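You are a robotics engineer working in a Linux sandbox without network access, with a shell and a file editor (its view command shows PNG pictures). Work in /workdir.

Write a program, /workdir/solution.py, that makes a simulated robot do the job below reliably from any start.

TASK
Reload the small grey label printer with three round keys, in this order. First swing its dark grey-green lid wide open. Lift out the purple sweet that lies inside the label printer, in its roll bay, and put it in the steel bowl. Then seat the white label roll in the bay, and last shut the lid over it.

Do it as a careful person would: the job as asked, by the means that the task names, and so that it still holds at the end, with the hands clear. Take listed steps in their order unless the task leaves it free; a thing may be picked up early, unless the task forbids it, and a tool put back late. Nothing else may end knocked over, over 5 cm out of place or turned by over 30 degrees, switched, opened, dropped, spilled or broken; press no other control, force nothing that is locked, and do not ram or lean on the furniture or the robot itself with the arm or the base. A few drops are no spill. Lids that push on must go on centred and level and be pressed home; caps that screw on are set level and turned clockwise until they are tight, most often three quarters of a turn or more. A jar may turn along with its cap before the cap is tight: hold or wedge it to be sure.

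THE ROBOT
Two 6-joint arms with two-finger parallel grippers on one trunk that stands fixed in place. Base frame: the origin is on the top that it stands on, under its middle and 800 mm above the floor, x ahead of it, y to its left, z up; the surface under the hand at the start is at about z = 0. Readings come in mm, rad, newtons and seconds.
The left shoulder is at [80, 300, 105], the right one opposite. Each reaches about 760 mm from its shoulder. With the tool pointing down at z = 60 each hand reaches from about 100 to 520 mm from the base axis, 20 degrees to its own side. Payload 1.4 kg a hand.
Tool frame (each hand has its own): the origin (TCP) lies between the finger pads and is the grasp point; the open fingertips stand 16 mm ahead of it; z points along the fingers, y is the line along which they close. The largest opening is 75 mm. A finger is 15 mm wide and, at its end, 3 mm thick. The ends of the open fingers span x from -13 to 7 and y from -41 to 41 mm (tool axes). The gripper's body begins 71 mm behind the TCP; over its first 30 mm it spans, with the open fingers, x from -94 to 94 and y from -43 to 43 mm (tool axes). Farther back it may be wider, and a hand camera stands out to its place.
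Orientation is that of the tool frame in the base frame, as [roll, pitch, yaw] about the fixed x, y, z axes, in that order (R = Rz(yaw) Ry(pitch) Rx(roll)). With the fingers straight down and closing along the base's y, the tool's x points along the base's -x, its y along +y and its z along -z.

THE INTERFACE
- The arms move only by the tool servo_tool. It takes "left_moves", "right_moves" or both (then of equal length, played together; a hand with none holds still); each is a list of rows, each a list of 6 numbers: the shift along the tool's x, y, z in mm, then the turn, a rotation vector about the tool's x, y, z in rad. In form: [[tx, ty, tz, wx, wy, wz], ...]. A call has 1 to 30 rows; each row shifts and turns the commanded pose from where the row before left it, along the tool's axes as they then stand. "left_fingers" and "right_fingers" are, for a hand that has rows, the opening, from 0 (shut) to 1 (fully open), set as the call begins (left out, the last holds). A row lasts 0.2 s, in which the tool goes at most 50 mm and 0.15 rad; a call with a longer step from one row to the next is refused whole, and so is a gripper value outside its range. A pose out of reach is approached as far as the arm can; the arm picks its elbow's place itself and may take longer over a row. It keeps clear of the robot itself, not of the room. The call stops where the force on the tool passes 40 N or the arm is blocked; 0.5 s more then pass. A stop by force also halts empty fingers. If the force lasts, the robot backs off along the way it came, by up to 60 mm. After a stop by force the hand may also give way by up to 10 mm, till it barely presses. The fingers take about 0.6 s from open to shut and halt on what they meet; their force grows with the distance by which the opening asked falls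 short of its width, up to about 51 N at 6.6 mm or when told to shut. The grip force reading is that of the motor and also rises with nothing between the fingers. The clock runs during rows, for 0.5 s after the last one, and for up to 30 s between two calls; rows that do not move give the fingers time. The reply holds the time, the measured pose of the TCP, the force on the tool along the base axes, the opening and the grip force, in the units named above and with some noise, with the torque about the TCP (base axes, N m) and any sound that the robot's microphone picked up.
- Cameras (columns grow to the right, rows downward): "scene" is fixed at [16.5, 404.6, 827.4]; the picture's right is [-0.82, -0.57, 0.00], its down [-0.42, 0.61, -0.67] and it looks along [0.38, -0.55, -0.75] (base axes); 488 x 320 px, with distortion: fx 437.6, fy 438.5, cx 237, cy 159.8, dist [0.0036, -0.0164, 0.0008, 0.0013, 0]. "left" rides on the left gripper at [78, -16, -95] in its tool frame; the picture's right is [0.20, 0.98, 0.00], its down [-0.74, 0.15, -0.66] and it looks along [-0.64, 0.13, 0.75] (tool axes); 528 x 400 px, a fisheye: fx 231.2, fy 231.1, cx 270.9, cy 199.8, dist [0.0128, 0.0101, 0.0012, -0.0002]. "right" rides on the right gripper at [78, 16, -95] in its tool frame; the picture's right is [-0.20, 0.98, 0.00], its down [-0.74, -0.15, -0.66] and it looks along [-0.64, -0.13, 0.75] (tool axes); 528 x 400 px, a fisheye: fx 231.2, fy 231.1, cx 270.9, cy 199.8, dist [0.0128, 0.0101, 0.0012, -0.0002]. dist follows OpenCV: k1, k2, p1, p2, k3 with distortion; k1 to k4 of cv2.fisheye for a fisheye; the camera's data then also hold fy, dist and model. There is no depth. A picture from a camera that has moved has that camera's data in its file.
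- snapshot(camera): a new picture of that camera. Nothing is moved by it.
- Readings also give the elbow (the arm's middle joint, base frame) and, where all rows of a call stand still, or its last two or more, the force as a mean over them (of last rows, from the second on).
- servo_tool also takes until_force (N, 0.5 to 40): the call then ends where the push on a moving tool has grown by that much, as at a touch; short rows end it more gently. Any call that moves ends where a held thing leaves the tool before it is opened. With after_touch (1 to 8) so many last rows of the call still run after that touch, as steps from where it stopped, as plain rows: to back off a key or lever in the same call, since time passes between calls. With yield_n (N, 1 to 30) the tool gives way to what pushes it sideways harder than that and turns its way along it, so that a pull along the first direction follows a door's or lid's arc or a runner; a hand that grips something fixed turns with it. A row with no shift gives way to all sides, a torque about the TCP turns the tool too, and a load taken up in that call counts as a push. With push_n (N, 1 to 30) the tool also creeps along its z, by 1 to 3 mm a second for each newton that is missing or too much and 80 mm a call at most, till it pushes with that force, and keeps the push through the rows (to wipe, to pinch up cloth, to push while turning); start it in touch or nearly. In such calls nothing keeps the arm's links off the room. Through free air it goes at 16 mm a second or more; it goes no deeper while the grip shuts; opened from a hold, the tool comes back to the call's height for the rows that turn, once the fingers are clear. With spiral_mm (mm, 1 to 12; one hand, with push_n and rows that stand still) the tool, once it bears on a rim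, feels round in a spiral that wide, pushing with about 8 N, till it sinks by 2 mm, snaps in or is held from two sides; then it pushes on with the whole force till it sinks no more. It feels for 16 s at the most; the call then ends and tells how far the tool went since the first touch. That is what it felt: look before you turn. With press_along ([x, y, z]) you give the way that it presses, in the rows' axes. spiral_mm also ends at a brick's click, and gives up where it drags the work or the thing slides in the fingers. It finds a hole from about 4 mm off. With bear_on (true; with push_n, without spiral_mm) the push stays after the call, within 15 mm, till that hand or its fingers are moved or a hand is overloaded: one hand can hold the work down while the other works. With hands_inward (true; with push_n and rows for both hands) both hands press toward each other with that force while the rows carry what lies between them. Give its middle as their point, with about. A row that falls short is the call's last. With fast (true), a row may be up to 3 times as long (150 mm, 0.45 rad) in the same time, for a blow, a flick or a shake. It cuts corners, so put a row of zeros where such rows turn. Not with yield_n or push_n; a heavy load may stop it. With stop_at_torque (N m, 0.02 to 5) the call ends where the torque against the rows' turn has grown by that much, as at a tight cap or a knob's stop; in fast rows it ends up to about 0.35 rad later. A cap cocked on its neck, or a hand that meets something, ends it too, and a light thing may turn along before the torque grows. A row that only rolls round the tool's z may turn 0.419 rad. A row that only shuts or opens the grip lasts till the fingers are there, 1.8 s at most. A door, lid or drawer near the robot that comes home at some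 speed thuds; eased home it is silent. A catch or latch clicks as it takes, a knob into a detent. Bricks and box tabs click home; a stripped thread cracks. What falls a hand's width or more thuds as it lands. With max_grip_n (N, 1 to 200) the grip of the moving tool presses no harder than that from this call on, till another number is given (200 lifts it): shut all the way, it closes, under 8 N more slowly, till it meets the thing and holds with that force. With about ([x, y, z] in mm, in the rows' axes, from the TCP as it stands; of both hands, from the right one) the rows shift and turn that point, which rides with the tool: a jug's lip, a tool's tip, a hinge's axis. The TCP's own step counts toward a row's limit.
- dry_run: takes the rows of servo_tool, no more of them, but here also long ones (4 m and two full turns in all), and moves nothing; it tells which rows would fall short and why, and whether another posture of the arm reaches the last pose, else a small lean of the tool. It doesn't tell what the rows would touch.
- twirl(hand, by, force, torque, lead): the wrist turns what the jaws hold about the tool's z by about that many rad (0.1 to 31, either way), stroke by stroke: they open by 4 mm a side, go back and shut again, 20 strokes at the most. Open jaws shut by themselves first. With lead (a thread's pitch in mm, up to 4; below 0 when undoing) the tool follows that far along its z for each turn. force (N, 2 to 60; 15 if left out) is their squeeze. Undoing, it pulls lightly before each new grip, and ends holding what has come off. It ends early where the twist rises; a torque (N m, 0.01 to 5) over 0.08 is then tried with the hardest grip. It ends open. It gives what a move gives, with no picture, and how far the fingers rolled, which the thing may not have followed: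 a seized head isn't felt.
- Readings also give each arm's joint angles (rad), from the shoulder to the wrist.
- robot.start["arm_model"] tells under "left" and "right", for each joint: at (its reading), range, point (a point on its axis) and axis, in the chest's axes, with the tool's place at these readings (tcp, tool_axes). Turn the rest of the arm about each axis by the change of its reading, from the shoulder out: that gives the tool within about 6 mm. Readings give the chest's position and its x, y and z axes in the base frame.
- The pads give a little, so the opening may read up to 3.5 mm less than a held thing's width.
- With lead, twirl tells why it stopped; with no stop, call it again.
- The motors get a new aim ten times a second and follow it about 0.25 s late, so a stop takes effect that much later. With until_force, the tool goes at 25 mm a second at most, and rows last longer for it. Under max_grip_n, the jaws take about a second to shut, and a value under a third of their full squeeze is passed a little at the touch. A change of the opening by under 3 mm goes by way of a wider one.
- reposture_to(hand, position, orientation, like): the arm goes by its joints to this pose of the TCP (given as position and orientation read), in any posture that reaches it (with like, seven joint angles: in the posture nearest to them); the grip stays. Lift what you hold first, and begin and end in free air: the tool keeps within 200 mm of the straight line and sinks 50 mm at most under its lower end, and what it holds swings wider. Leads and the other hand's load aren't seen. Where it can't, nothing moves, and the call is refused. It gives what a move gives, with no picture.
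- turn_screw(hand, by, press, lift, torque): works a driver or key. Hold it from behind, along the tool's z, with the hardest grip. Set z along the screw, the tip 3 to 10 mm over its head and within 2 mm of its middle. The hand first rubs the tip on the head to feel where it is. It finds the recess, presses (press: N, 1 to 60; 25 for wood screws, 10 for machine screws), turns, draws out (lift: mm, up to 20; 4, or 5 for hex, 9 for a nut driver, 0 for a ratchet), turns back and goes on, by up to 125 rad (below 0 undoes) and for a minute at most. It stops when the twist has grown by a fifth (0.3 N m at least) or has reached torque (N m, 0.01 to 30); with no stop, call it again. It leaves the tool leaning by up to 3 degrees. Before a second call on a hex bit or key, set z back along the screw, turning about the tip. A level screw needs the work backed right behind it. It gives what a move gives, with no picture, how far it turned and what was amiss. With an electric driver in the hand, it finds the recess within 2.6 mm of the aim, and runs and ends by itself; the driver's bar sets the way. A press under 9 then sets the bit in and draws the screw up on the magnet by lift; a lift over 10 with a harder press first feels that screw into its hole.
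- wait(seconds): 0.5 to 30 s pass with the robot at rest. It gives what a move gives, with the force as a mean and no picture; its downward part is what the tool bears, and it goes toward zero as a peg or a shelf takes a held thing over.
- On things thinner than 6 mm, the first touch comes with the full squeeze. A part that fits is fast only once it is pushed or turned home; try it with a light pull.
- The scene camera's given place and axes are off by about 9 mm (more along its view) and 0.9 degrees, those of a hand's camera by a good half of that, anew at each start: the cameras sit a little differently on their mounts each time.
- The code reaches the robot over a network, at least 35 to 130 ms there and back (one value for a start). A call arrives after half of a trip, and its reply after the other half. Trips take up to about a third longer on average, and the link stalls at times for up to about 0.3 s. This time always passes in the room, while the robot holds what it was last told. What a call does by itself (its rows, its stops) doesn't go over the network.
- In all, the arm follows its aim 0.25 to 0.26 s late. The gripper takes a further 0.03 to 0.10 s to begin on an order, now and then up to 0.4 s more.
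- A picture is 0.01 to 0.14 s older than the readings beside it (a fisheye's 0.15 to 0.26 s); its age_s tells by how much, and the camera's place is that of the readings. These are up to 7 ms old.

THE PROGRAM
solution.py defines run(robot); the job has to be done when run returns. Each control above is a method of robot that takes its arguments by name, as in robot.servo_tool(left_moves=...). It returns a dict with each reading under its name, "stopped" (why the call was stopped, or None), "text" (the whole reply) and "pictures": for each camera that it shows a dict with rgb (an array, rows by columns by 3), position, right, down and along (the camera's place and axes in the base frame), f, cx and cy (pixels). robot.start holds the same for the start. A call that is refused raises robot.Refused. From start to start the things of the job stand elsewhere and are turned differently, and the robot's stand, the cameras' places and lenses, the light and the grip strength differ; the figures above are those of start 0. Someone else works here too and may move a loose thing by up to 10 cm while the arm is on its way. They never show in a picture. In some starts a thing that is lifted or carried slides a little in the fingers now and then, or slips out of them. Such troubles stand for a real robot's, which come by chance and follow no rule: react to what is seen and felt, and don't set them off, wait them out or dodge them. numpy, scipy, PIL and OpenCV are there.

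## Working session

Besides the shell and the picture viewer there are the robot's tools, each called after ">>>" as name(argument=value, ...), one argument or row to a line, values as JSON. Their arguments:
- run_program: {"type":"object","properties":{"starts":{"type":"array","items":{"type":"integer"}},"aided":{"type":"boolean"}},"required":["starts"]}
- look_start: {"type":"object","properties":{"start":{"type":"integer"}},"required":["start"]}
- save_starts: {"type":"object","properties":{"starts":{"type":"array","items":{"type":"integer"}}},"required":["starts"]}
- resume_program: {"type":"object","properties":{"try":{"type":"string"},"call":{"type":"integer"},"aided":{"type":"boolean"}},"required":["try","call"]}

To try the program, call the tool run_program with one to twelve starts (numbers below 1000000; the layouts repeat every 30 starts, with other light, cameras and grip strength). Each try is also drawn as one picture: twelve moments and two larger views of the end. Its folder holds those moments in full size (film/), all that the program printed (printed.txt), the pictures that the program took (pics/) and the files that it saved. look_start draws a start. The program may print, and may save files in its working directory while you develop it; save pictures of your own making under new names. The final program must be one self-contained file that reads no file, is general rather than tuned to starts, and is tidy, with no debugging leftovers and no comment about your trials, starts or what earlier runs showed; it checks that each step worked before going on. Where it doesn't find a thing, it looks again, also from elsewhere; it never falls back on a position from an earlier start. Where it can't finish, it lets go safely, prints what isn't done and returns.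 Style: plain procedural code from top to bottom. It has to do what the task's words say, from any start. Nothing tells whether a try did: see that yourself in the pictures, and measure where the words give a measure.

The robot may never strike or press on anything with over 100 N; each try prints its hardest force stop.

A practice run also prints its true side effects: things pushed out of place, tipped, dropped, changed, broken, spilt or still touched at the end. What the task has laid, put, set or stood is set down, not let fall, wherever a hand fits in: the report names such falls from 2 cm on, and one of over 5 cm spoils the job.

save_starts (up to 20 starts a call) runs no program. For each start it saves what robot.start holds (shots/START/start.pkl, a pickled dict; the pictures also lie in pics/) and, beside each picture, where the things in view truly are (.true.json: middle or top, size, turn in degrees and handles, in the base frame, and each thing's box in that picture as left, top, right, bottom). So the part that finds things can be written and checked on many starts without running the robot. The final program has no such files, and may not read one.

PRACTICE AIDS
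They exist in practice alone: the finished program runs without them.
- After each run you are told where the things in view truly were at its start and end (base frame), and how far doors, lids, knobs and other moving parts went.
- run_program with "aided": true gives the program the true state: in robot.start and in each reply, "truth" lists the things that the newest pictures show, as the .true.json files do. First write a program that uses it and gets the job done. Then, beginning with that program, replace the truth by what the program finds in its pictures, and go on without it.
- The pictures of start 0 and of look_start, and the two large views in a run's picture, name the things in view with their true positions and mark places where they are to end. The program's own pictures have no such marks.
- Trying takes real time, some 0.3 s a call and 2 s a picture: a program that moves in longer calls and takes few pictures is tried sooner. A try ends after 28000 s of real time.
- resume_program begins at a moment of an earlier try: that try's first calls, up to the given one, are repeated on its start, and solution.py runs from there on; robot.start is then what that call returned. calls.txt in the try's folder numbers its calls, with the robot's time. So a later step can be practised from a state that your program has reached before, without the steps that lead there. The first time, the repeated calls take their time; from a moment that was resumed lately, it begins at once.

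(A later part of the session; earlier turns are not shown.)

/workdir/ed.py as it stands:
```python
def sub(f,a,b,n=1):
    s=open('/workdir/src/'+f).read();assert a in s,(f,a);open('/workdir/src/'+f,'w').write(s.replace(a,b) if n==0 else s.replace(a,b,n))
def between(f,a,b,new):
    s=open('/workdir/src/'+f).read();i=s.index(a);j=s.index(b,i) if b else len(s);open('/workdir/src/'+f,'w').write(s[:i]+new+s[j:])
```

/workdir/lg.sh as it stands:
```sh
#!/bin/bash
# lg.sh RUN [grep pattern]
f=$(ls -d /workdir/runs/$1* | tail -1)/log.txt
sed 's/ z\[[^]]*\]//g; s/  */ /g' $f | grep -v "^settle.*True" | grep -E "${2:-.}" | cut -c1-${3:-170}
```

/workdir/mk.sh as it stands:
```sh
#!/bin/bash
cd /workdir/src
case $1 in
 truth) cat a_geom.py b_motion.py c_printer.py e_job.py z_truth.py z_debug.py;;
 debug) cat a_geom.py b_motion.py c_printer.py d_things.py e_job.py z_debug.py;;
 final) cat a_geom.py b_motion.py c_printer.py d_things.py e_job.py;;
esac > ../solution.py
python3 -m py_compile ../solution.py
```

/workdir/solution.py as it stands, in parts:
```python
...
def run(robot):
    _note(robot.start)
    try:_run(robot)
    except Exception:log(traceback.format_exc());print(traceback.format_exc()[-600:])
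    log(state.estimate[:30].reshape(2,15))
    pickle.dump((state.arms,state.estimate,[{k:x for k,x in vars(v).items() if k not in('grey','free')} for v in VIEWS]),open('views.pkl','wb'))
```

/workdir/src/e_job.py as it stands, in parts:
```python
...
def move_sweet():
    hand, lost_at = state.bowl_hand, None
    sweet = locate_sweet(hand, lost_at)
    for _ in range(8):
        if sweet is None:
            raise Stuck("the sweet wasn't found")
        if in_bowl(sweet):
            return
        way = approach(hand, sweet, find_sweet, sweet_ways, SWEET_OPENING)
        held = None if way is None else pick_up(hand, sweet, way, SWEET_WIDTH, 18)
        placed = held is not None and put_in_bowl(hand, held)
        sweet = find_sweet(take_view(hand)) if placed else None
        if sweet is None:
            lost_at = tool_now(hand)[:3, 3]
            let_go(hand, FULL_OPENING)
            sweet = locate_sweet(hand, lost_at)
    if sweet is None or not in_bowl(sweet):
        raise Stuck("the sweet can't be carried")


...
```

View /workdir/m.png

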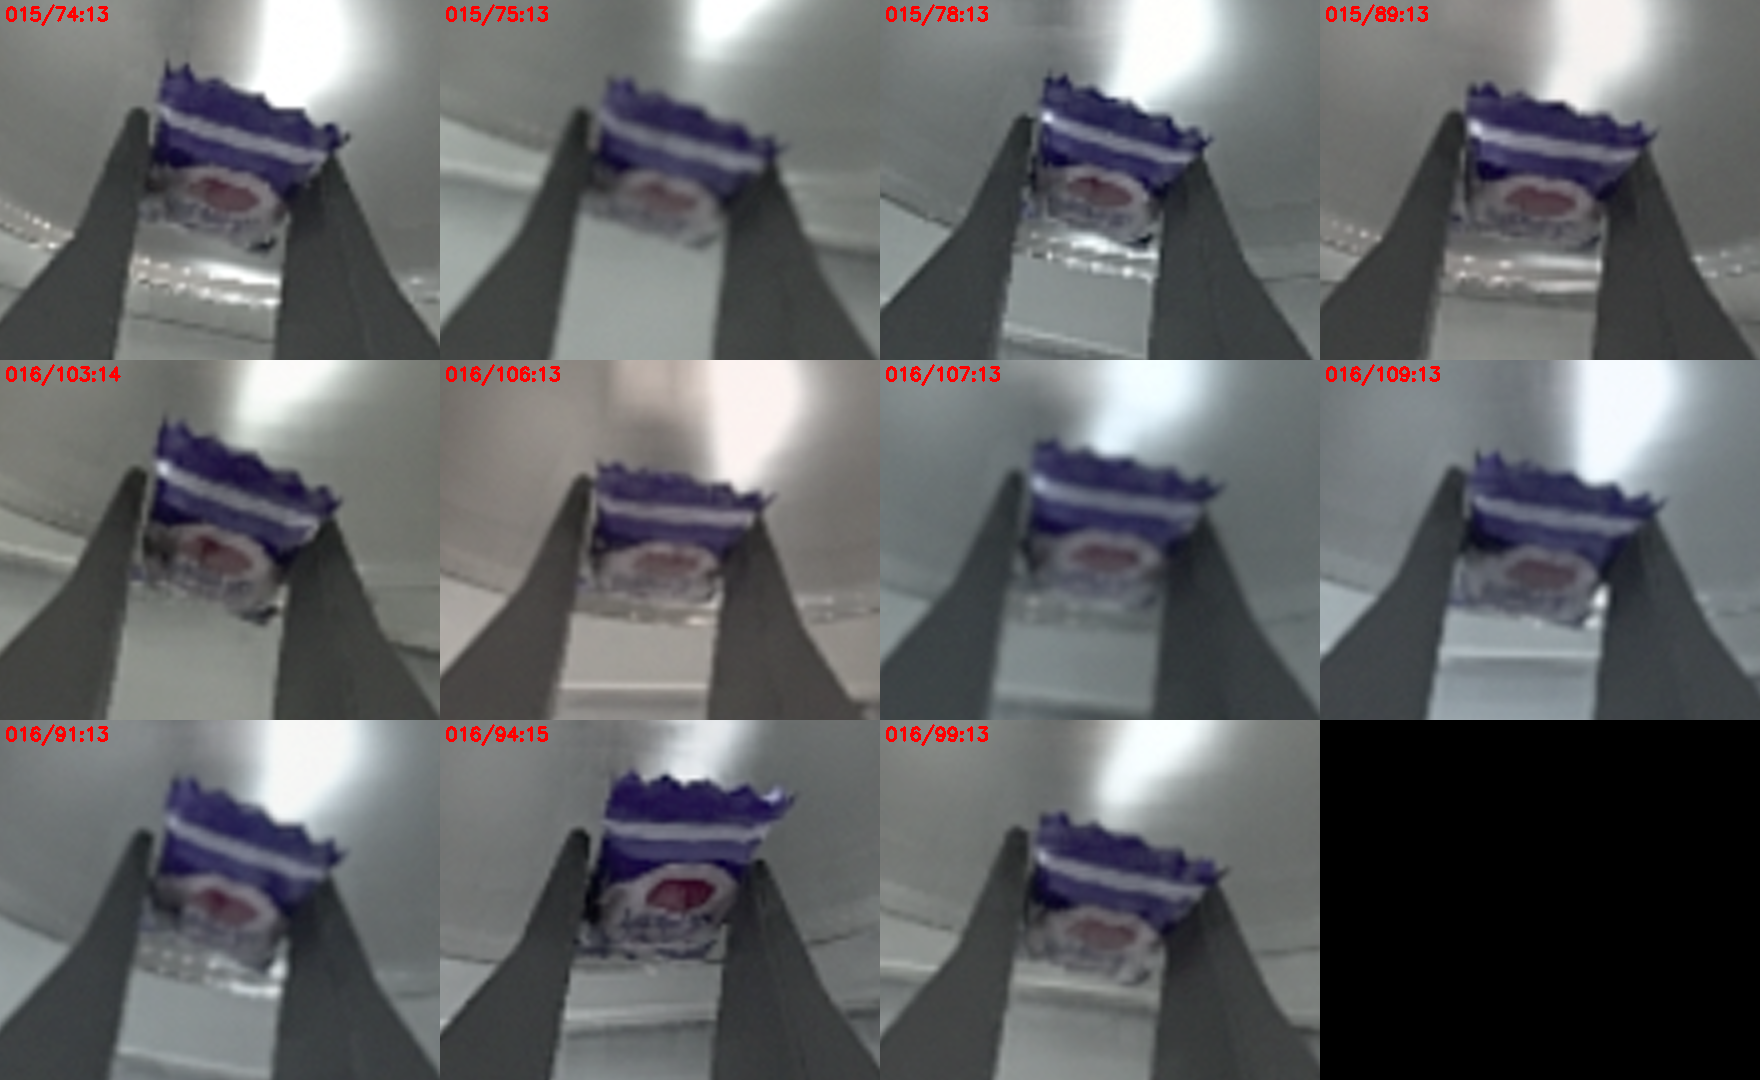

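```bash
cd /workdir; ./lg.sh 016_start94 . 330 | sed -n '/pick_up/,$p' | sed -n '1,40p'; grep -h "left the tool" runs/*/log.txt | cut -c1-400; grep -l "left the tool" runs/*/log.txt
```

```text
pick_up -> P[ 1.7 0. 12.4] 
travel left P[536.3 142. 120.6] [2 P[549.1 131.7 24.9]] 25 -> False t112.9 e[0. 0. 0. 0. 0. 0.] F[ 4. -4. 1.] w6.9/0 ['stopped in row 9 (left hand): the held thing left the tool; the commanded pose is now the measured one'] 
travel left P[536.2 132.8 121.2] [2 P[549.2 129.9 23.7]] 25 -> True t116.3 e[-1.4 0.4 1.4 0. -0.4 0.4] F[-5. 2. -2.] w0.0/5 
go_to_best -> [2 P[555.8 127.6 26.7]] 
set_fingers left 75 -> True t117.8 e[-2. 0. 1. -0.1 -0.3 0.1] F[ 3. -0. 1.] w74.8/0 
travel left P[274.5 4.2 158.1] -> True t121.3 e[-1.5 -1.1 0.8 -0.5 -0.2 0.1] F[-1. 0. 1.] w74.8/0 
 view 13 left ['move_sweet', 'locate_sweet', 'sightings'] t 121.3 lid true 103.5
find_sweet -> middle=[322.9 -5.5 49. ] yaw=139.8 TRUE [321.2 -6.3 47. ] -130.0 
set_fingers left 34 -> True t122.7 e[-1.1 -0.6 -0.4 -0.2 -0. 0.2] F[ 1. -2. 1.] w34.1/0 
travel left P[287. 6.6 122.6] [2 P[311.7 2.1 56.8]] 40 -> True t127.3 e[-1. -0.8 -0.8 -0. 0. -0.1] F[-1. 4. -2.] w34.1/0 
go_to_best -> [2 P[316.2 -3.2 59.8]] (2.9s)
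 view 14 left ['run', 'move_sweet', 'approach'] t 127.3 lid true 103.5
see_printer -> True 0.96 n73 lid 99.3 (1.00 n6) [266.4 10.6 229.6] 
find_sweet -> middle=[323.4 -8.1 49. ] yaw=141.4 TRUE [321.3 -6.8 47. ] -130.0 
slide left [2 P[304.9 -2.4 84.9]] -> True t129.1 e[-0.9 -0.5 1.4 0. -0.1 0.1] F[-1. 0. 3.] w34.1/0 
slide left [1 P[304.9 -2.4 84.9]] -> True t129.9 e[-0.2 0.2 0.7 0.1 -0.2 0.2] F[-1. -0. 2.] w34.1/0 
slide left [1 P[316.7 -6. 59.8]] 8 -> True t131.3 e[-0.5 1.6 1.9 0.3 -0.3 0.2] F[-2. -0. 7.] w34.1/0 
slide left [1 P[316.7 -6. 59.8]] -> True t132.2 e[-1. 1.1 1.6 0.3 -0.2 0.1] F[-3. 5. 6.] w34.1/0 
set_fingers left 0 18 -> True t134.8 e[-0.3 -0.6 0.7 -0.3 0.1 0.1] F[-2. -2. 10.] w23.1/16 
slide left [2 P[291.4 1.7 128.7]] 10 -> True t137.0 e[ 0.9 -1.9 -4.4 -0.3 0.3 -0.1] F[ 1. -2. -1.] w23.1/16 
pick_up -> P[-1. 0. 13.5] 
travel left P[536. 126.2 121.1] [2 P[547. 128.6 22.2]] 25 -> True t143.8 e[-0.7 0.7 1.7 0.1 -0.7 0.6] F[-6. 3. -3.] w23.1/15 
go_to_best -> [2 P[553.6 126.3 25.2]] 
 view 15 left ['run', 'move_sweet', 'put_in_bowl'] t 143.8 lid true 103.7
find_bowl -> middle=[552.8 124.7 -0.9] s0.45 TRUE [558.2 119.6 40. ] -58.0 (2.0s)
slide left [2 P[545.9 125. 40.2]] -> True t147.9 e[-0.7 1.2 3.3 0.2 -0.3 0.6] F[-0. -0. 1.] w23.1/15 
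slide left [1 P[545.9 125. 40.2]] -> True t148.7 e[-0.9 1.3 -0.1 0.1 -0.1 0.3] F[-4. 2. -0.] w23.1/15 
slide left [1 P[545.9 125. 40.2]] -> True t149.6 e[ 0.2 -0.5 -1.3 0. -0. 0.1] F[-5. 2. -0.] w23.0/15 
slide left [1 P[545.9 125. 25.2]] 5 -> True t150.8 e[-0.1 0.3 -0.3 0. -0. 0.1] F[ 0. -1. 2.] w23.0/15 
set_fingers left 40 -> True t152.0 e[ 0.8 -0.7 -0.9 0.1 -0.1 0. ] F[1. 0. 1.] w40.3/0 
slide left [2 P[528.3 124.8 121.1]] -> True t154.0 e[ 0.9 -1.5 -5.1 0.1 0.2 -0.6] F[-0. 0. -2.] w40.3/0 
 view 16 left ['run', 'run', 'move_sweet'] t 154.0 lid true 103.7
find_sweet -> middle=[550.6 125.6 10. ] yaw=165.5 TRUE [552.2 122.6 10. ] -103.0 
travel left P[329.9 285. 200. ] -> True t157.9 e[ 0.3 0.3 0.3 0.3 -0.4 0.5] F[ 3. -1. 1.] w40.3/0 
travel right P[ 202.1 -200.4 155. ] -> True t160.3 e[ 1.3 -0.7 0.8 0.3 -0. -0.1] F[1. 0. 1.] w29.7/0 
 view 17 right ['locate_roll', 'confirmed', 'sightings'] t 160.3 lid true 103.7
find_roll -> middle=[ 83.7 -96. 21.3] yaw=9.6 s0.42 TRUE [ 80.7 -96.2 21. ] 11.0 (5.2s)
travel right P[ 86.9 -87.9 120.9] -> True t168.5 e[ 1.5 0.1 1. 0.7 -0.3 0.5] F[-0. -2. -1.] w29.7/0 
 view 18 right ['seat_roll', 'locate_roll', 'confirmed'] t 168.5 lid true 103.7
find_roll -> middle=[ 80.7 -96.6 21.3] yaw=8.0 s0.50 TRUE [ 80.7 -96.2 21. ] 11.0 (5.4s)
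slide left [2 P[304.1   8.7 130.3] z[  0. -42. -91.]] 10 -> False t110.4 e[0. 0. 0. 0. 0. 0.] F[ 0.  2. -1.] w11.6/0 ["left joints allow a turn about the tool's z of: [1.396, -2.793]", 'stops so far: 1', 'stopped in row 5 (left hand): the held thing left the tool; the commanded pose is now the measured one'] 
slide left [2 P[304.5   7.  130.3] z[ -4. -42. -91.]] 10 -> False t137.8 e[0. 0. 0. 0. 0. 0.] F[ 1. -1. -0.] w11.5/0 ["left joints allow a turn about the tool's z of: [1.222, -2.967]", 'stops so far: 1', 'stopped in row 5 (left hand): the held thing left the tool; the commanded pose is now the measured one'] 
slide left [2 P[302.5   0.7 130.3] z[ -6. -42. -91.]] 10 -> False t163.7 e[0. 0. 0. 0. 0. 0.] F[ 2. -2. -0.] w11.9/0 ["left joints allow a turn about the tool's z of: [1.222, -2.967]", 'stops so far: 1', 'stopped in row 5 (left hand): the held thing left the tool; the commanded pose is now the measured one'] 
slide left [2 P[299.3  -3.  130.3] z[ -5. -42. -91.]] 10 -> False t190.8 e[0. 0. 0. 0. 0. 0.] F[ 3. -3.  1.] w11.6/0 ["left joints allow a turn about the tool's z of: [1.222, -2.967]", 'stops so far: 1', 'stopped in row 5 (left hand): the held thing left the tool; the commanded pose is now the measured one'] 
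slide left [2 P[295.3  -6.3 130.3] z[ -4. -42. -91.]] 10 -> False t216.5 e[0. 0. 0. 0. 0. 0.] F[ 2. -1.  1.] w15.5/0 ["left joints allow a turn about the tool's z of: [1.396, -2.793]", 'stops so far: 1', 'stopped in row 5 (left hand): the held thing left the tool; the commanded pose is now the measured one'] 
slide left [2 P[288.8  -9.3 130.3] z[  2. -42. -91.]] 10 -> False t240.4 e[0. 0. 0. 0. 0. 0.] F[0. 0. 1.] w12.4/0 ["left joints allow a turn about the tool's z of: [1.571, -2.618]", 'stops so far: 1', 'stopped in row 5 (left hand): the held thing left the tool; the commanded pose is now the measured one'] 
slide right [2 P[  70.  -117.8  100.2] z[-24.   9. -97.]] 10 -> False t151.8 e[0. 0. 0. 0. 0. 0.] F[ 1.  0. -0.] w16.9/0 ['stopped in row 8 (right hand): the held thing left the tool; the commanded pose is now the measured one'] 
travel left P[402.9 391.9 204.5] z[ 48.  13. -87.] -> False t162.0 e[0. 0. 0. 0. 0. 0.] F[1. 0. 0.] w11.2/0 ['heard: thud', 'stopped in row 14 (left hand): the held thing left the tool; the commanded pose is now the measured one'] 
travel left P[522.1 176.3 120.4] z[ 44. -27. -86.] [2 P[532.8 167.4  23.1] z[ 44. -27. -86.]] 25 -> False t113.6 e[0. 0. 0. 0. 0. 0.] F[-2.  1. -2.] w12.8/0 ['stopped in row 19 (left hand): the held thing left the tool; the commanded pose is now the measured one'] 
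travel left P[536.3 142.  120.6] z[ 49. -31. -82.] [2 P[549.1 131.7  24.9] z[ 49. -31. -82.]] 25 -> False t112.9 e[0. 0. 0. 0. 0. 0.] F[ 4. -4.  1.] w6.9/0 ['stopped in row 9 (left hand): the held thing left the tool; the commanded pose is now the measured one'] 
runs/009_start0/log.txt
runs/012_start38/log.txt
runs/013_start89/log.txt
runs/016_start90/log.txt
runs/016_start94/log.txt
```

```bash
cd /workdir; for r in runs/01[0-6]*; do echo "$r $(grep -h "^pick_up\|^roll_in_hand\|left the tool" $r/log.txt | sed 's/  */ /g; s/(.*s)//; s/^.*stopped in row \([0-9]*\).*/LOST(row \1)/; s/ -> P//' | tr '\n' ' ' | cut -c1-260)"; done; ./lg.sh 013_start89 . 200 | sed -n '/pick_up/,/left the tool/p' | cut -c1-110
```

```text
runs/010_start0 pick_up[-1.5 0. 18.2] z[-43. 3. -90.]  pick_up[0.9 0. 2.3] z[-17. -18. -97.]  roll_in_hand[0.9 0. 2.3] z[-17. -18. -97.]  
runs/011_start11 pick_up[-2.9 0. 18.7] z[-42. 2. -91.]  pick_up -> None  pick_up[0.5 0. 5.3] z[ -9. 18. -98.]  roll_in_hand[0.5 0. 5.3] z[ -9. 18. -98.]  
runs/011_start16 
runs/011_start20 pick_up[-1.3 0. 12. ] z[-42. -1. -91.]  pick_up[0.2 0. 5.8] z[-58. -0. -82.]  roll_in_hand[0.2 0. 5.8] z[-58. -0. -82.]  
runs/011_start6 pick_up[-1.9 0. 12.5] z[-42. 0. -91.]  pick_up[0.4 0. 6.5] z[-56. -18. -81.]  roll_in_hand[0.4 0. 6.5] z[-56. -18. -81.]  
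runs/012_start34 pick_up[-1.6 0. 12.6] z[-43. -0. -90.]  pick_up[0. 0. 5.5] z[-17. -18. -97.]  roll_in_hand[0. 0. 5.5] z[-17. -18. -97.]  
runs/012_start38 pick_up[-1.6 0. 13. ] z[-43. -0. -90.]  pick_up -> None  LOST(row 8) pick_up -> None  pick_up[-0.2 0. 5.5] z[-17. 0. -99.]  roll_in_hand[-0.2 0. 5.5] z[-17. 0. -99.]  
runs/012_start44 pick_up[ 1.3 0. 12.7] z[-42. -13. -90.]  pick_up[2.7 0. 6.9] z[-58. 2. -81.]  
runs/012_start49 pick_up[ 0.4 0. 11.7] z[-50. -0. -86.]  pick_up[1. 0. 5.8] z[ -9. -18. -98.]  roll_in_hand[1. 0. 5.8] z[ -9. -18. -98.]  
runs/012_start53 pick_up[-1.6 0. 11.6] z[-42. -0. -91.]  pick_up[-1.1 0. 5.6] z[-56. -17. -81.]  roll_in_hand[-1.1 0. 5.6] z[-56. -17. -81.]  
runs/012_start59 pick_up[ 1.4 0. 13. ] z[-41. -13. -90.]  pick_up[-1.1 0. 5.8] z[-57. -1. -82.]  roll_in_hand[-1.1 0. 5.8] z[-57. -1. -82.]  roll_in_hand[-1.1 0. 5.8] z[-57. -1. -82.]  
runs/013_start74 pick_up[ 2.9 0. 11.7] z[-42. -14. -90.]  
runs/013_start75 pick_up[-0. 0. 13.1] z[-42. -13. -90.]  
runs/013_start78 pick_up[-0.6 0. 13.3] z[-42. -13. -90.]  
runs/013_start89 pick_up[-1.4 0. 12.3] z[-42. -0. -91.]  LOST(row 14) 
runs/014_start74 pick_up[ 3.1 0. 11.7] z[-42. -13. -90.]  
runs/014_start75 pick_up[-0.4 0. 13.2] z[-42. -13. -90.]  pick_up[-0.2 0. 5.5] z[ -8. 34. -94.]  roll_in_hand[-2.1 -0. 7.7] z[ 8. 0. 100.]  roll_in_hand[-2. 0. 7.9] z[ 9. 0. 100.]  roll_in_hand[-4.2 -0. 13.1] z[12. 0. 99.]  roll_in_hand[-2. -0. 8.] z[12. 0. 99.]  roll_in_hand[
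runs/014_start78 pick_up[ 2. 0. 12.3] z[-42. -13. -90.]  pick_up[0.2 0. 4.3] z[ -9. -0. -100.]  roll_in_hand[-1.2 0. 4.5] z[ 8. 0. 100.]  roll_in_hand[-1.7 -0. 5.3] z[ 8. 0. 100.]  
runs/014_start89 pick_up[-1.2 0. 12.6] z[-42. 0. -91.]  pick_up[-0.8 0. 5.8] z[ 0. 17. -99.]  roll_in_hand[-1.2 0. 7.7] z[ 0. 0. 100.]  roll_in_hand[-1.4 0. 7.7] z[ 1. 0. 100.]  
runs/015_start74 pick_up[ 1.6 0. 12.2] z[-42. -13. -90.]  pick_up[-3.3 0. 8.5] z[-15. 3. -99.]  roll_in_hand[-5.2 0. 9.4] z[17. 0. 98.]  roll_in_hand[-4.9 0. 8.9] z[17. 0. 98.]  
runs/015_start75 pick_up[ 0.1 0. 13. ] z[-42. -13. -90.]  pick_up[0.6 0. 6.3] z[-34. -17. -93.]  roll_in_hand[2.1 0. 3.6] z[35. 0. 94.]  roll_in_hand[2.2 0. 3.8] z[36. 0. 93.]  
runs/015_start78 pick_up[ 0.9 0. 12.7] z[-42. -12. -90.]  pick_up[0.2 0. 5.7] z[-26. -0. -97.]  roll_in_hand[1.3 0. 4.9] z[28. 0. 96.]  roll_in_hand[1.7 0. 4.5] z[28. 0. 96.]  
runs/015_start89 pick_up[-1.7 0. 13.5] z[-42. -0. -91.]  pick_up[-0.2 0. 6.1] z[ -8. 18. -98.]  roll_in_hand[-0.6 0. 8.1] z[ 9. 0. 100.]  roll_in_hand[-0.7 0. 8.2] z[ 9. 0. 100.]  
runs/016_start103 pick_up[ 1.4 0. 12.3] z[-41. -12. -90.]  pick_up[0.5 0. 4.9] z[-26. 0. -97.]  roll_in_hand[0.3 0. 2.5] z[25. 0. 97.]  roll_in_hand[0.3 0. 2.5] z[25. 0. 97.]  
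runs/016_start106 pick_up[-0.3 0. 11.4] z[-42. -0. -91.]  pick_up[0.8 0. 6.5] z[ -9. -17. -98.]  roll_in_hand[ 2. -0. 4.3] z[ 9. 0. 100.]  roll_in_hand[ 2.6 -0. 3.9] z[ 9. 0. 100.]  
runs/016_start107 pick_up[-1. 0. 11.9] z[-42. -0. -91.]  pick_up[0.2 0. 6.3] z[-26. -18. -95.]  roll_in_hand[ 1.5 -0. 7.1] z[27. 0. 96.]  roll_in_hand[ 1.5 -0. 7.1] z[27. 0. 96.]  
runs/016_start109 pick_up[-1.9 0. 12. ] z[-42. -0. -91.]  pick_up[0.4 0. 5.9] z[ -8. -17. -98.]  roll_in_hand[-0.1 -0. 4.4] z[ 7. 0. 100.]  roll_in_hand[ 0. -0. 4.7] z[ 8. 0. 100.]  
runs/016_start90 pick_up[ 2.3 0. 12. ] z[-42. -13. -90.]  LOST(row 19) pick_up[0.3 0. 6.4] z[ -9. -17. -98.]  roll_in_hand[ 0.8 -0. 6.7] z[ 5. 0. 100.]  roll_in_hand[ 0.7 -0. 6.9] z[ 5. 0. 100.]  
runs/016_start91 pick_up[ 1.8 0. 12.3] z[-42. -13. -90.]  pick_up[-0.5 0. 6.1] z[-57. -0. -82.]  roll_in_hand[-1.5 0. 6.5] z[59. 0. 81.]  roll_in_hand[-1.3 0. 6.5] z[59. 0. 81.]  
runs/016_start94 pick_up[ 1.7 0. 12.4] z[-42. -12. -90.]  LOST(row 9) pick_up[-1. 0. 13.5] z[-42. 13. -90.]  pick_up[-1.1 0. 6.2] z[-26. -0. -97.]  roll_in_hand[5.5 0. 0.7] z[26. 0. 97.]  roll_in_hand[5.2 0. 1.1] z[25. 0. 97.]  
runs/016_start99 pick_up[-1.8 0. 12.3] z[-42. -0. -91.]  pick_up[-0.7 0. 6.1] z[-57. -18. -81.]  roll_in_hand[-0.7 0. 3.4] z[57. 0. 82.]  roll_in_hand[-1.2 0. 3.7] z[57. 0. 82.]  
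pick_up -> P[-1.4 0. 12.3] 
travel left P[421.8 253.8 122.2] [2 P[428.4 252.8 21.6]] 25 -> True t105.2 e[-1.5 0.3 -0.1 0.1 -0. 0.4] F[-4. 
go_to_best -> [2 P[435.4 251.9 24.6]] 
 view 13 left ['run', 'move_sweet', 'put_in_bowl'] t 105.2 lid true 102.7
find_bowl -> middle=[625.4 110.1 2.1] score=0.2 s0.23 TRUE [439.3 247.9 40. ] -90.0 (1.8s)
travel left P[376.4 259.5 219.4] -> True t109.0 e[-0.1 -1. -1.4 0.1 -0. 0.1] F[ 0. 1. -2.] w23.3/16 
 view 14 left ['locate_bowl', 'confirmed', 'sightings'] t 109.0 lid true 102.7
find_bowl -> middle=[433.6 251.2 4.5] score=0.5 s0.45 TRUE [439.3 247.9 40. ] -90.0 (1.9s)
travel left P[351.1 232.8 185.8] -> True t113.2 e[-1.5 -0.8 -0.7 0. 0.3 -0.3] F[ 0. 0. -1.] w23.3/16 
 view 15 left ['put_in_bowl', 'locate_bowl', 'confirmed'] t 113.2 lid true 102.7
find_bowl -> middle=[635.1 42.8 1.2] score=0.3 s0.33 TRUE [439.3 247.9 40. ] -90.0 (1.7s)
travel left P[533.6 141.2 142.6] -> True t117.9 e[-2.5 0.4 -0.5 0.4 0.3 0.7] F[1. 1. 0.] w23.5/14 
 view 16 left ['put_in_bowl', 'locate_bowl', 'confirmed'] t 117.9 lid true 102.7
find_bowl -> middle=[662.5 244.8 -1.6] score=0.2 s0.22 TRUE [439.3 247.9 40. ] -90.0 (1.5s)
travel left P[521.7 257.7 139.8] -> True t121.6 e[-1.7 0. -1.2 0. 0.3 -0.4] F[ 6. -0. 1.] w23.5/15 
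 view 17 left ['put_in_bowl', 'locate_bowl', 'confirmed'] t 121.6 lid true 102.7
find_bowl -> middle=[447.2 249.8 -0.3] score=0.4 s0.36 TRUE [439.3 247.9 40. ] -90.0 (1.3s)
travel left P[402.9 208.1 204.5] -> True t125.4 e[-0.1 -0.1 -1.2 0. -0.2 -0.2] F[-1. 1. -3.] w23.5/14 
 view 18 left ['locate_bowl', 'confirmed', 'sightings'] t 125.4 lid true 102.7
find_bowl -> middle=[433.2 250. 5.1] score=0.5 s0.49 TRUE [439.3 247.9 40. ] -90.0 (2.3s)
travel left P[350.7 231.9 186.4] -> True t129.9 e[ 0.7 -0.3 0.3 -0.4 -0.1 -0.5] F[ 3. -0. 2.] w23.5/15 
 view 19 left ['put_in_bowl', 'locate_bowl', 'confirmed'] t 129.9 lid true 102.7
find_bowl -> middle=[641.5 127.2 2.8] score=0.3 s0.33 TRUE [439.3 247.9 40. ] -90.0 (2.3s)
travel left P[527.9 211.5 144.2] -> True t135.3 e[-3.2 0.6 -0.7 0.3 0.4 0.3] F[-4. 0. -1.] w23.5/15 
 view 20 left ['put_in_bowl', 'locate_bowl', 'confirmed'] t 135.3 lid true 102.7
find_bowl -> middle=[661. 240.4 -6.5] score=0.3 s0.26 TRUE [439.3 247.9 40. ] -90.0 (1.8s)
travel left P[520.3 254.3 134.9] -> True t139.1 e[-1.8 -0.6 -1.6 -0. 0.4 -0.7] F[ 1. -0. -0.] w23.5/15 
 view 21 left ['put_in_bowl', 'locate_bowl', 'confirmed'] t 139.1 lid true 102.7
find_bowl -> middle=[448.6 251.6 0.3] score=0.4 s0.35 TRUE [439.3 247.9 40. ] -90.0 (1.4s)
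travel left P[331.9 71.8 204.5] -> True t143.1 e[-1.9 0.3 -1.9 0. -0.1 -0.5] F[ 0. -1. -2.] w23.0/17 
 view 22 left ['locate_bowl', 'confirmed', 'sightings'] t 143.1 lid true 102.7
find_bowl -> middle=[641.6 62.9 7.1] score=0.4 s0.35 TRUE [439.3 247.9 40. ] -90.0 (1.8s)
travel left P[500.3 68.3 148.5] -> True t148.4 e[-3.3 0.4 0.7 0.2 0.4 -0.6] F[-4. 2. -1.] w23.0/17 
 view 23 left ['put_in_bowl', 'locate_bowl', 'confirmed'] t 148.4 lid true 102.7
find_bowl -> middle=[633.6 -6.2 1. ] score=0.3 s0.26 TRUE [439.3 247.9 40. ] -90.0 (1.8s)
travel left P[539.2 99.1 142.4] -> True t153.3 e[-0.8 0.2 1.3 -0. -0.1 0.5] F[-2. -0. -0.] w23.0/17 
 view 24 left ['put_in_bowl', 'locate_bowl', 'confirmed'] t 153.3 lid true 102.7
find_bowl -> middle=[674.4 90.3 -7.5] score=0.2 s0.23 TRUE [439.3 247.9 40. ] -90.0 (1.5s)
travel left P[540.5 136. 133.9] -> True t156.9 e[-2.3 -0.5 -2.4 0.1 0.3 -0.3] F[-2. 2. -2.] w23.0/17 
 view 25 left ['put_in_bowl', 'locate_bowl', 'confirmed'] t 156.9 lid true 102.7
find_bowl -> middle=[627.9 205.1 0.5] score=0.2 s0.22 TRUE [439.3 247.9 40. ] -90.0 (1.3s)
travel left P[402.9 391.9 204.5] -> False t162.0 e[0. 0. 0. 0. 0. 0.] F[1. 0. 0.] w11.2/0 ['heard: thud', 'sto
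```

```bash
cd /workdir; cp -r src src_bak2
python3 - <<'E'
exec(open('ed.py').read())
sub('src/e_job.py','SWEET_WIDTH, 18)','SWEET_WIDTH, 40)')
E
./mk.sh debug; sed -i 's/    except Exception:log/    except KeyboardInterrupt:pass\n    except Exception:log/' solution.py; cat >> solution.py <<'E'
def seat_roll():raise KeyboardInterrupt
E
```

```text
Traceback (most recent call last):
  File "<stdin>", line 2, in <module>
  File "<string>", line 2, in sub
FileNotFoundError: [Errno 2] No such file or directory: '/workdir/src/src/e_job.py'
```

>>> run_program(
  starts=[90,94],
  aided=true,
)

```text
start 90: the program ran to its end; ended at 124 s after 74 calls; force stops 0; side effects: none; picture: runs/017_start90/film.png
truly, at the start (base frame, mm): lid of the label printer middle [306.0, -22.0, 92.0], turned to -0.0 degrees (shut 0.0, open 105.0); steel mixing bowl middle [540.0, 159.0, 40.0], turned 66.0 degrees; label roll middle [245.0, -178.0, 21.0], turned 84.0 degrees; purple tub lid middle [370.0, 430.0, 64.0], turned -90.0 degrees; label printer cord middle [363.0, -221.0, 9.0]; label printer plug middle [518.0, -248.0, 21.0], turned -129.0 degrees; tub with the purple lid middle [370.0, 430.0, 33.0], turned -90.0 degrees; green tub lid middle [230.0, 430.0, 64.0], turned -90.0 degrees; tub with the green lid middle [230.0, 430.0, 33.0], turned -90.0 degrees; shop scale middle [370.0, -530.0, 210.0], turned -90.0 degrees; power key of the label printer middle [258.0, 68.0, 89.0], slid to -0.0 (shut 0.0, open 2.0); green sweets key of the label printer middle [234.0, 39.0, 89.0], slid to -0.0 (shut 0.0, open 2.0); sweet scoop middle [300.0, 565.0, 21.0], turned 2.0 degrees; label printer middle [267.0, 11.0, 44.0], turned -130.0 degrees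; purple sweets key of the label printer middle [210.0, 9.0, 89.0], slid to -0.0 (shut 0.0, open 2.0); tongs middle [326.0, 690.0, 15.0], turned 0.0 degrees
truly, at the end (base frame, mm): lid of the label printer middle [364.0, -71.0, 147.0], turned to 102.4 degrees (shut 0.0, open 105.0); purple sweet middle [539.0, 161.0, 10.0], turned -110.0 degrees; steel mixing bowl middle [540.0, 159.0, 40.0], turned 66.0 degrees; label roll middle [245.0, -178.0, 21.0], turned 84.0 degrees; roll bay of the label printer top [304.0, -21.0, 39.0], turned -130.0 degrees; label printer cord middle [362.0, -222.0, 9.0]; label printer plug middle [518.0, -248.0, 21.0], turned -129.0 degrees; power key of the label printer middle [259.0, 67.0, 89.0], slid to -0.0 (shut 0.0, open 2.0); shop scale middle [370.0, -530.0, 210.0], turned -90.0 degrees; purple tub lid middle [370.0, 430.0, 64.0], turned -90.0 degrees; label printer middle [267.0, 10.0, 44.0], turned -130.0 degrees; tub with the purple lid middle [370.0, 430.0, 33.0], turned -90.0 degrees; green sweets key of the label printer middle [234.0, 38.0, 89.0], slid to -0.0 (shut 0.0, open 2.0); purple sweets key of the label printer middle [210.0, 9.0, 89.0], slid to -0.0 (shut 0.0, open 2.0); green tub lid middle [230.0, 430.0, 64.0], turned -90.0 degrees; tub with the green lid middle [230.0, 430.0, 33.0], turned -90.0 degrees
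truly, parts that move: lid of the label printer turns from 0 (shut) to 105 (open) degrees: -0 at the start, -0 to 102.4 on the way, 102.4 at the end; power key of the label printer slides from 0 (shut) to 2 (open) mm: -0 at the start, -0 to -0 on the way, -0 at the end; green sweets key of the label printer slides from 0 (shut) to 2 (open) mm: -0 at the start, -0 to -0 on the way, -0 at the end; purple sweets key of the label printer slides from 0 (shut) to 2 (open) mm: -0 at the start, -0 to -0 on the way, -0 at the end; shop scale tare button slides from 0 (shut) to 2 (open) mm: -0 at the start, -0 to -0 on the way, -0 at the end

start 94: the program ran to its end; ended at 133 s after 73 calls; force stops 0; side effects: none; picture: runs/017_start94/film.png
truly, at the start (base frame, mm): lid of the label printer middle [306.0, -22.0, 92.0], turned to -0.0 degrees (shut 0.0, open 105.0); steel mixing bowl middle [558.0, 122.0, 40.0], turned -58.0 degrees; label roll middle [82.0, -97.0, 21.0], turned 11.0 degrees; label printer cord middle [363.0, -221.0, 9.0]; purple tub lid middle [370.0, 430.0, 64.0], turned -90.0 degrees; label printer plug middle [518.0, -248.0, 21.0], turned -129.0 degrees; tub with the purple lid middle [370.0, 430.0, 33.0], turned -90.0 degrees; green tub lid middle [230.0, 430.0, 64.0], turned -90.0 degrees; shop scale middle [370.0, -530.0, 210.0], turned -90.0 degrees; tub with the green lid middle [230.0, 430.0, 33.0], turned -90.0 degrees; power key of the label printer middle [258.0, 68.0, 89.0], slid to -0.0 (shut 0.0, open 2.0); green sweets key of the label printer middle [234.0, 39.0, 89.0], slid to -0.0 (shut 0.0, open 2.0); sweet scoop middle [300.0, 565.0, 21.0], turned 2.0 degrees; label printer middle [267.0, 11.0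, 44.0], turned -130.0 degrees; purple sweets key of the label printer middle [210.0, 9.0, 89.0], slid to -0.0 (shut 0.0, open 2.0); tongs middle [326.0, 690.0, 15.0], turned 0.0 degrees
truly, at the end (base frame, mm): lid of the label printer middle [365.0, -71.0, 147.0], turned to 102.9 degrees (shut 0.0, open 105.0); purple sweet middle [552.0, 126.0, 10.0], turned -105.0 degrees; steel mixing bowl middle [558.0, 122.0, 40.0], turned -58.0 degrees; label roll middle [82.0, -97.0, 21.0], turned 11.0 degrees; roll bay of the label printer top [305.0, -21.0, 39.0], turned -130.0 degrees; label printer cord middle [363.0, -221.0, 9.0]; label printer plug middle [518.0, -248.0, 21.0], turned -129.0 degrees; shop scale middle [370.0, -530.0, 210.0], turned -90.0 degrees; power key of the label printer middle [258.0, 68.0, 89.0], slid to -0.0 (shut 0.0, open 2.0); label printer middle [267.0, 11.0, 44.0], turned -130.0 degrees; green sweets key of the label printer middle [234.0, 39.0, 89.0], slid to -0.0 (shut 0.0, open 2.0); purple sweets key of the label printer middle [210.0, 9.0, 89.0], slid to -0.0 (shut 0.0, open 2.0); purple tub lid middle [370.0, 430.0, 64.0], turned -90.0 degrees; tub with the purple lid middle [370.0, 430.0, 33.0], turned -90.0 degrees; green tub lid middle [230.0, 430.0, 64.0], turned -90.0 degrees; tub with the green lid middle [230.0, 430.0, 33.0], turned -90.0 degrees
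truly, parts that move: lid of the label printer turns from 0 (shut) to 105 (open) degrees: -0 at the start, -0 to 103.1 on the way, 102.9 at the end; power key of the label printer slides from 0 (shut) to 2 (open) mm: -0 at the start, -0 to -0 on the way, -0 at the end; green sweets key of the label printer slides from 0 (shut) to 2 (open) mm: -0 at the start, -0 to -0 on the way, -0 at the end; purple sweets key of the label printer slides from 0 (shut) to 2 (open) mm: -0 at the start, -0 to -0 on the way, -0 at the end; shop scale tare button slides from 0 (shut) to 2 (open) mm: -0 at the start, -0 to -0 on the way, -0 at the end
```

```bash
cd /workdir; cat ed.py; for r in 016_start90 017_start90 016_start94 017_start94; do echo == $r; grep -v "^settle" runs/$r/log.txt | sed 's/  */ /g' | grep -B4 -A4 -m1 "set_fingers left 0 18" | cut -c1-190; done
```

```text
def sub(f,a,b,n=1):
    s=open('/workdir/src/'+f).read();assert a in s,(f,a);open('/workdir/src/'+f,'w').write(s.replace(a,b) if n==0 else s.replace(a,b,n))
def between(f,a,b,new):
    s=open('/workdir/src/'+f).read();i=s.index(a);j=s.index(b,i) if b else len(s);open('/workdir/src/'+f,'w').write(s[:i]+new+s[j:])
== 016_start90
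slide left [1 P[291.5 -15.8 84.9] z[ 40. -20. -90.]] -> True t101.0 e[ 0.2 -1. -1. 0. 0. -0.1] F[ 0. -2. -0.] w34.2/0 
slide left [1 P[291.5 -15.8 84.9] z[ 40. -20. -90.]] -> True t101.8 e[ 0.2 -0.1 -1.2 0.1 0.1 -0. ] F[ 0. -1. -1.] w34.2/0 
slide left [1 P[302.6 -21.2 59.8] z[ 40. -20. -90.]] 8 -> True t103.2 e[-0.4 -0.3 1.7 0. 0.1 -0.1] F[-0. -1. 6.] w34.2/0 
slide left [1 P[302.6 -21.2 59.8] z[ 40. -20. -90.]] -> True t104.0 e[-0.4 -0.2 1.5 0. 0.1 -0.1] F[ 0. -1. 8.] w34.2/0 
set_fingers left 0 18 -> True t106.6 e[ 0.3 3.5 0.3 0.7 -0.2 -0. ] F[-3. 1. 7.] w23.2/14 
slide left [2 P[278.8 -9.5 128.7] z[ 40. -20. -90.]] 10 -> True t108.8 e[ 0.6 -2.1 -2.4 -0.2 0.3 -0.5] F[-1. 0. -2.] w23.2/14 
pick_up -> P[ 2.3 0. 12. ] z[-42. -13. -90.] 
travel left P[522.1 176.3 120.4] z[ 44. -27. -86.] [2 P[532.8 167.4 23.1] z[ 44. -27. -86.]] 25 -> False t113.6 e[0. 0. 0. 0. 0. 0.] F[-2. 1. -2.] w12.8/0 ['stopped in row 19 (left hand): th
travel left P[518.4 177.3 119.9] z[ 51. -29. -81.] [2 P[531.9 167.7 24.3] z[ 51. -29. -81.]] 25 -> True t115.3 e[-0.8 0.8 0.7 0.5 0.3 0.5] F[ 5. -2. 2.] w0.1/40 
== 017_start90
slide left [1 P[291.7 -12.6 84.9] z[ 38. -23. -90.]] -> True t102.1 e[ 0.4 -0.1 -2.5 0. -0.1 0. ] F[ 2. -3. -0.] w34.2/0 
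slide left [1 P[291.7 -12.6 84.9] z[ 38. -23. -90.]] -> True t102.9 e[ 0.7 -0.9 -1.1 -0.1 -0.2 -0. ] F[-1. 1. -2.] w34.2/0 
slide left [1 P[302.3 -19. 59.8] z[ 38. -23. -90.]] 8 -> True t104.4 e[-0.4 -1.1 1.8 -0.1 -0.4 0. ] F[-2. 2. 3.] w34.2/0 
slide left [1 P[302.3 -19. 59.8] z[ 38. -23. -90.]] -> True t105.2 e[-0.3 -0.7 1.5 -0.3 -0. -0.2] F[-1. 0. 9.] w34.2/0 
set_fingers left 0 18 -> True t107.8 e[ 0.4 1.5 0.8 0.2 -0.1 -0.1] F[-2. 3. 5.] w23.5/15 
slide left [2 P[279.6 -5.3 128.7] z[ 38. -23. -90.]] 10 -> True t110.0 e[ 0.9 -2.5 -1.2 -0.1 0.2 -0.6] F[-0. 1. -2.] w23.5/15 
pick_up -> P[ 0.7 0. 13. ] z[-42. -14. -90.] 
travel left P[521.4 178.2 120.2] z[ 43. -28. -86.] [2 P[532. 169. 22.8] z[ 43. -28. -86.]] 25 -> True t114.8 e[-2.5 0.2 -1.7 0.4 0.1 0.2] F[-5. 2. -2.] w23.4/15 
go_to_best -> [2 P[538.7 167.1 25.8] z[ 43. -28. -86.]] 
== 016_start94
slide left [2 P[291.9 -12.8 84.9] z[ 40. -19. -90.]] -> True t102.4 e[-0.6 -1. 2. 0.2 -0.1 0.1] F[-1. 0. 2.] w33.9/0 
slide left [1 P[291.9 -12.8 84.9] z[ 40. -19. -90.]] -> True t103.2 e[-0.7 0.4 -0.6 0.3 0. 0.1] F[-1. -1. 1.] w33.9/0 
slide left [1 P[303. -18.2 59.8] z[ 40. -19. -90.]] 8 -> True t104.6 e[-0.3 1.7 1.6 0.3 0. 0.1] F[-4. 3. 6.] w33.9/0 
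slide left [1 P[303. -18.2 59.8] z[ 40. -19. -90.]] -> True t105.4 e[-0.5 1.8 1.3 0.1 0.1 0.2] F[-1. -0. 11.] w33.9/0 
set_fingers left 0 18 -> True t108.0 e[-0.2 4.2 0.5 0.9 0. -0.3] F[-3. 5. 7.] w23.1/17 
slide left [2 P[279.1 -6.7 128.7] z[ 40. -19. -90.]] 10 -> True t110.2 e[ 0.3 -1.1 -4.8 -0.5 0.3 -0.4] F[-0. 0. -2.] w23.1/17 
pick_up -> P[ 1.7 0. 12.4] z[-42. -12. -90.] 
travel left P[536.3 142. 120.6] z[ 49. -31. -82.] [2 P[549.1 131.7 24.9] z[ 49. -31. -82.]] 25 -> False t112.9 e[0. 0. 0. 0. 0. 0.] F[ 4. -4. 1.] w6.9/0 ['stopped in row 9 (left hand): the h
travel left P[536.2 132.8 121.2] z[ 49. -13. -86.] [2 P[549.2 129.9 23.7] z[ 49. -13. -86.]] 25 -> True t116.3 e[-1.4 0.4 1.4 0. -0.4 0.4] F[-5. 2. -2.] w0.0/5 
== 017_start94
find_sweet -> middle=[304.2 -20.6 49. ] yaw=0.5 TRUE [303.6 -19.6 49. ] -90.0 
slide left [2 P[286.2 -16. 85.3] z[ 41. -11. -91.]] -> True t111.0 e[-0.6 0.6 1. 0. 0. 0.1] F[0. 0. 2.] w33.9/0 
slide left [1 P[286.2 -16. 85.3] z[ 41. -11. -91.]] -> True t111.8 e[-0.1 0.3 -0.3 0.1 0. 0.1] F[-2. 3. -1.] w33.9/0 
slide left [1 P[297.7 -18.9 60. ] z[ 41. -11. -91.]] 8 -> True t113.3 e[ 1. 0.4 -0. 0.1 -0.1 0.3] F[-2. 2. 0.] w33.9/0 
set_fingers left 0 18 -> True t116.1 e[ 1. -1. -0.3 -0.2 -0.2 0. ] F[-0. -3. 2.] w23.2/16 
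slide left [2 P[273.1 -12.6 129.3] z[ 41. -11. -91.]] 10 -> True t118.3 e[ 0.8 -1.3 -2.6 -0.2 0.1 -0.2] F[ 0. 0. -2.] w23.2/16 
pick_up -> P[-0.5 0. 12. ] z[-43. -0. -90.] 
travel left P[535.4 134.7 120. ] z[ 47. -17. -86.] [2 P[547.8 130.3 22.4] z[ 47. -17. -86.]] 25 -> True t124.1 e[-1.5 1. -0.4 0.2 0.1 0.2] F[-5. 2. -2.] w23.1/16 
go_to_best -> [2 P[554.4 128. 25.4] z[ 47. -17. -86.]] 
```

View /workdir/runs/016_start90/film.png

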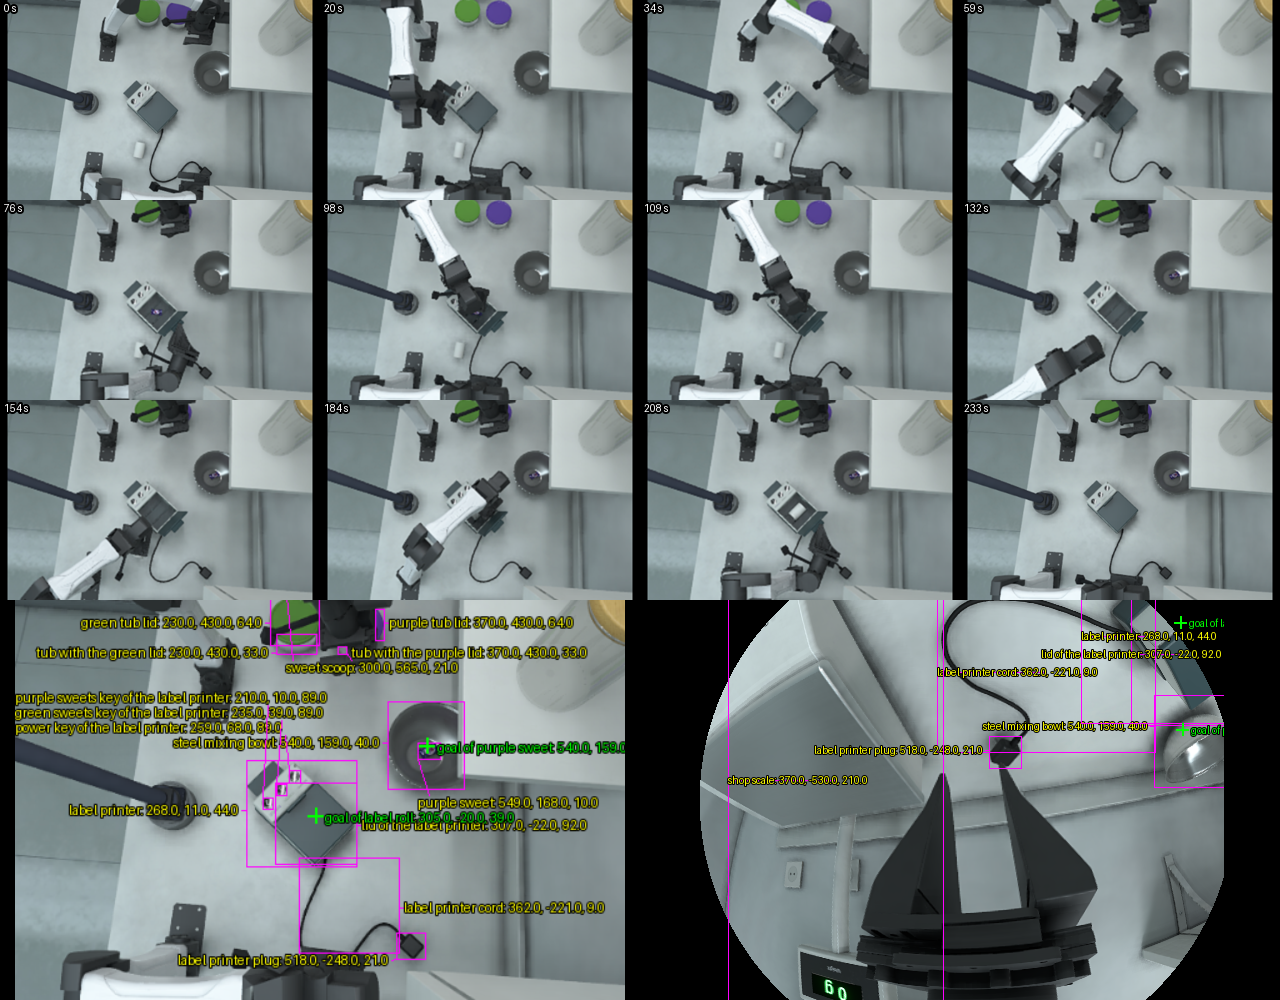

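```bash
cd /workdir; sed -n '60,72p' runs/016_start94/calls.txt; cat > solution.py <<'E'
import numpy as np
from scipy.spatial.transform import Rotation
def run(robot):
    for k in range(4):
        r=robot.snapshot(camera='left')
        s=robot.wait(seconds=1.5)
        R=Rotation.from_euler('xyz',s['left_orientation']).as_matrix()
        t=[t for t in r.get('truth',[]) if t['name']=='purple sweet']
        print(s['clock'],s['left_gripper_width'],[(np.round((np.array(x['centre'])-s['left_position'])@R,1),x['yaw']) for x in t],s['stopped'])
E
```

```text
60 102.4 s servo_tool
61 103.2 s servo_tool
62 104.6 s servo_tool
63 105.4 s servo_tool
64 108.0 s servo_tool
65 110.2 s servo_tool
66 110.7 s dry_run
67 112.9 s servo_tool
68 113.1 s dry_run
69 116.3 s servo_tool
70 117.8 s servo_tool
71 117.9 s dry_run
72 121.3 s servo_tool
```

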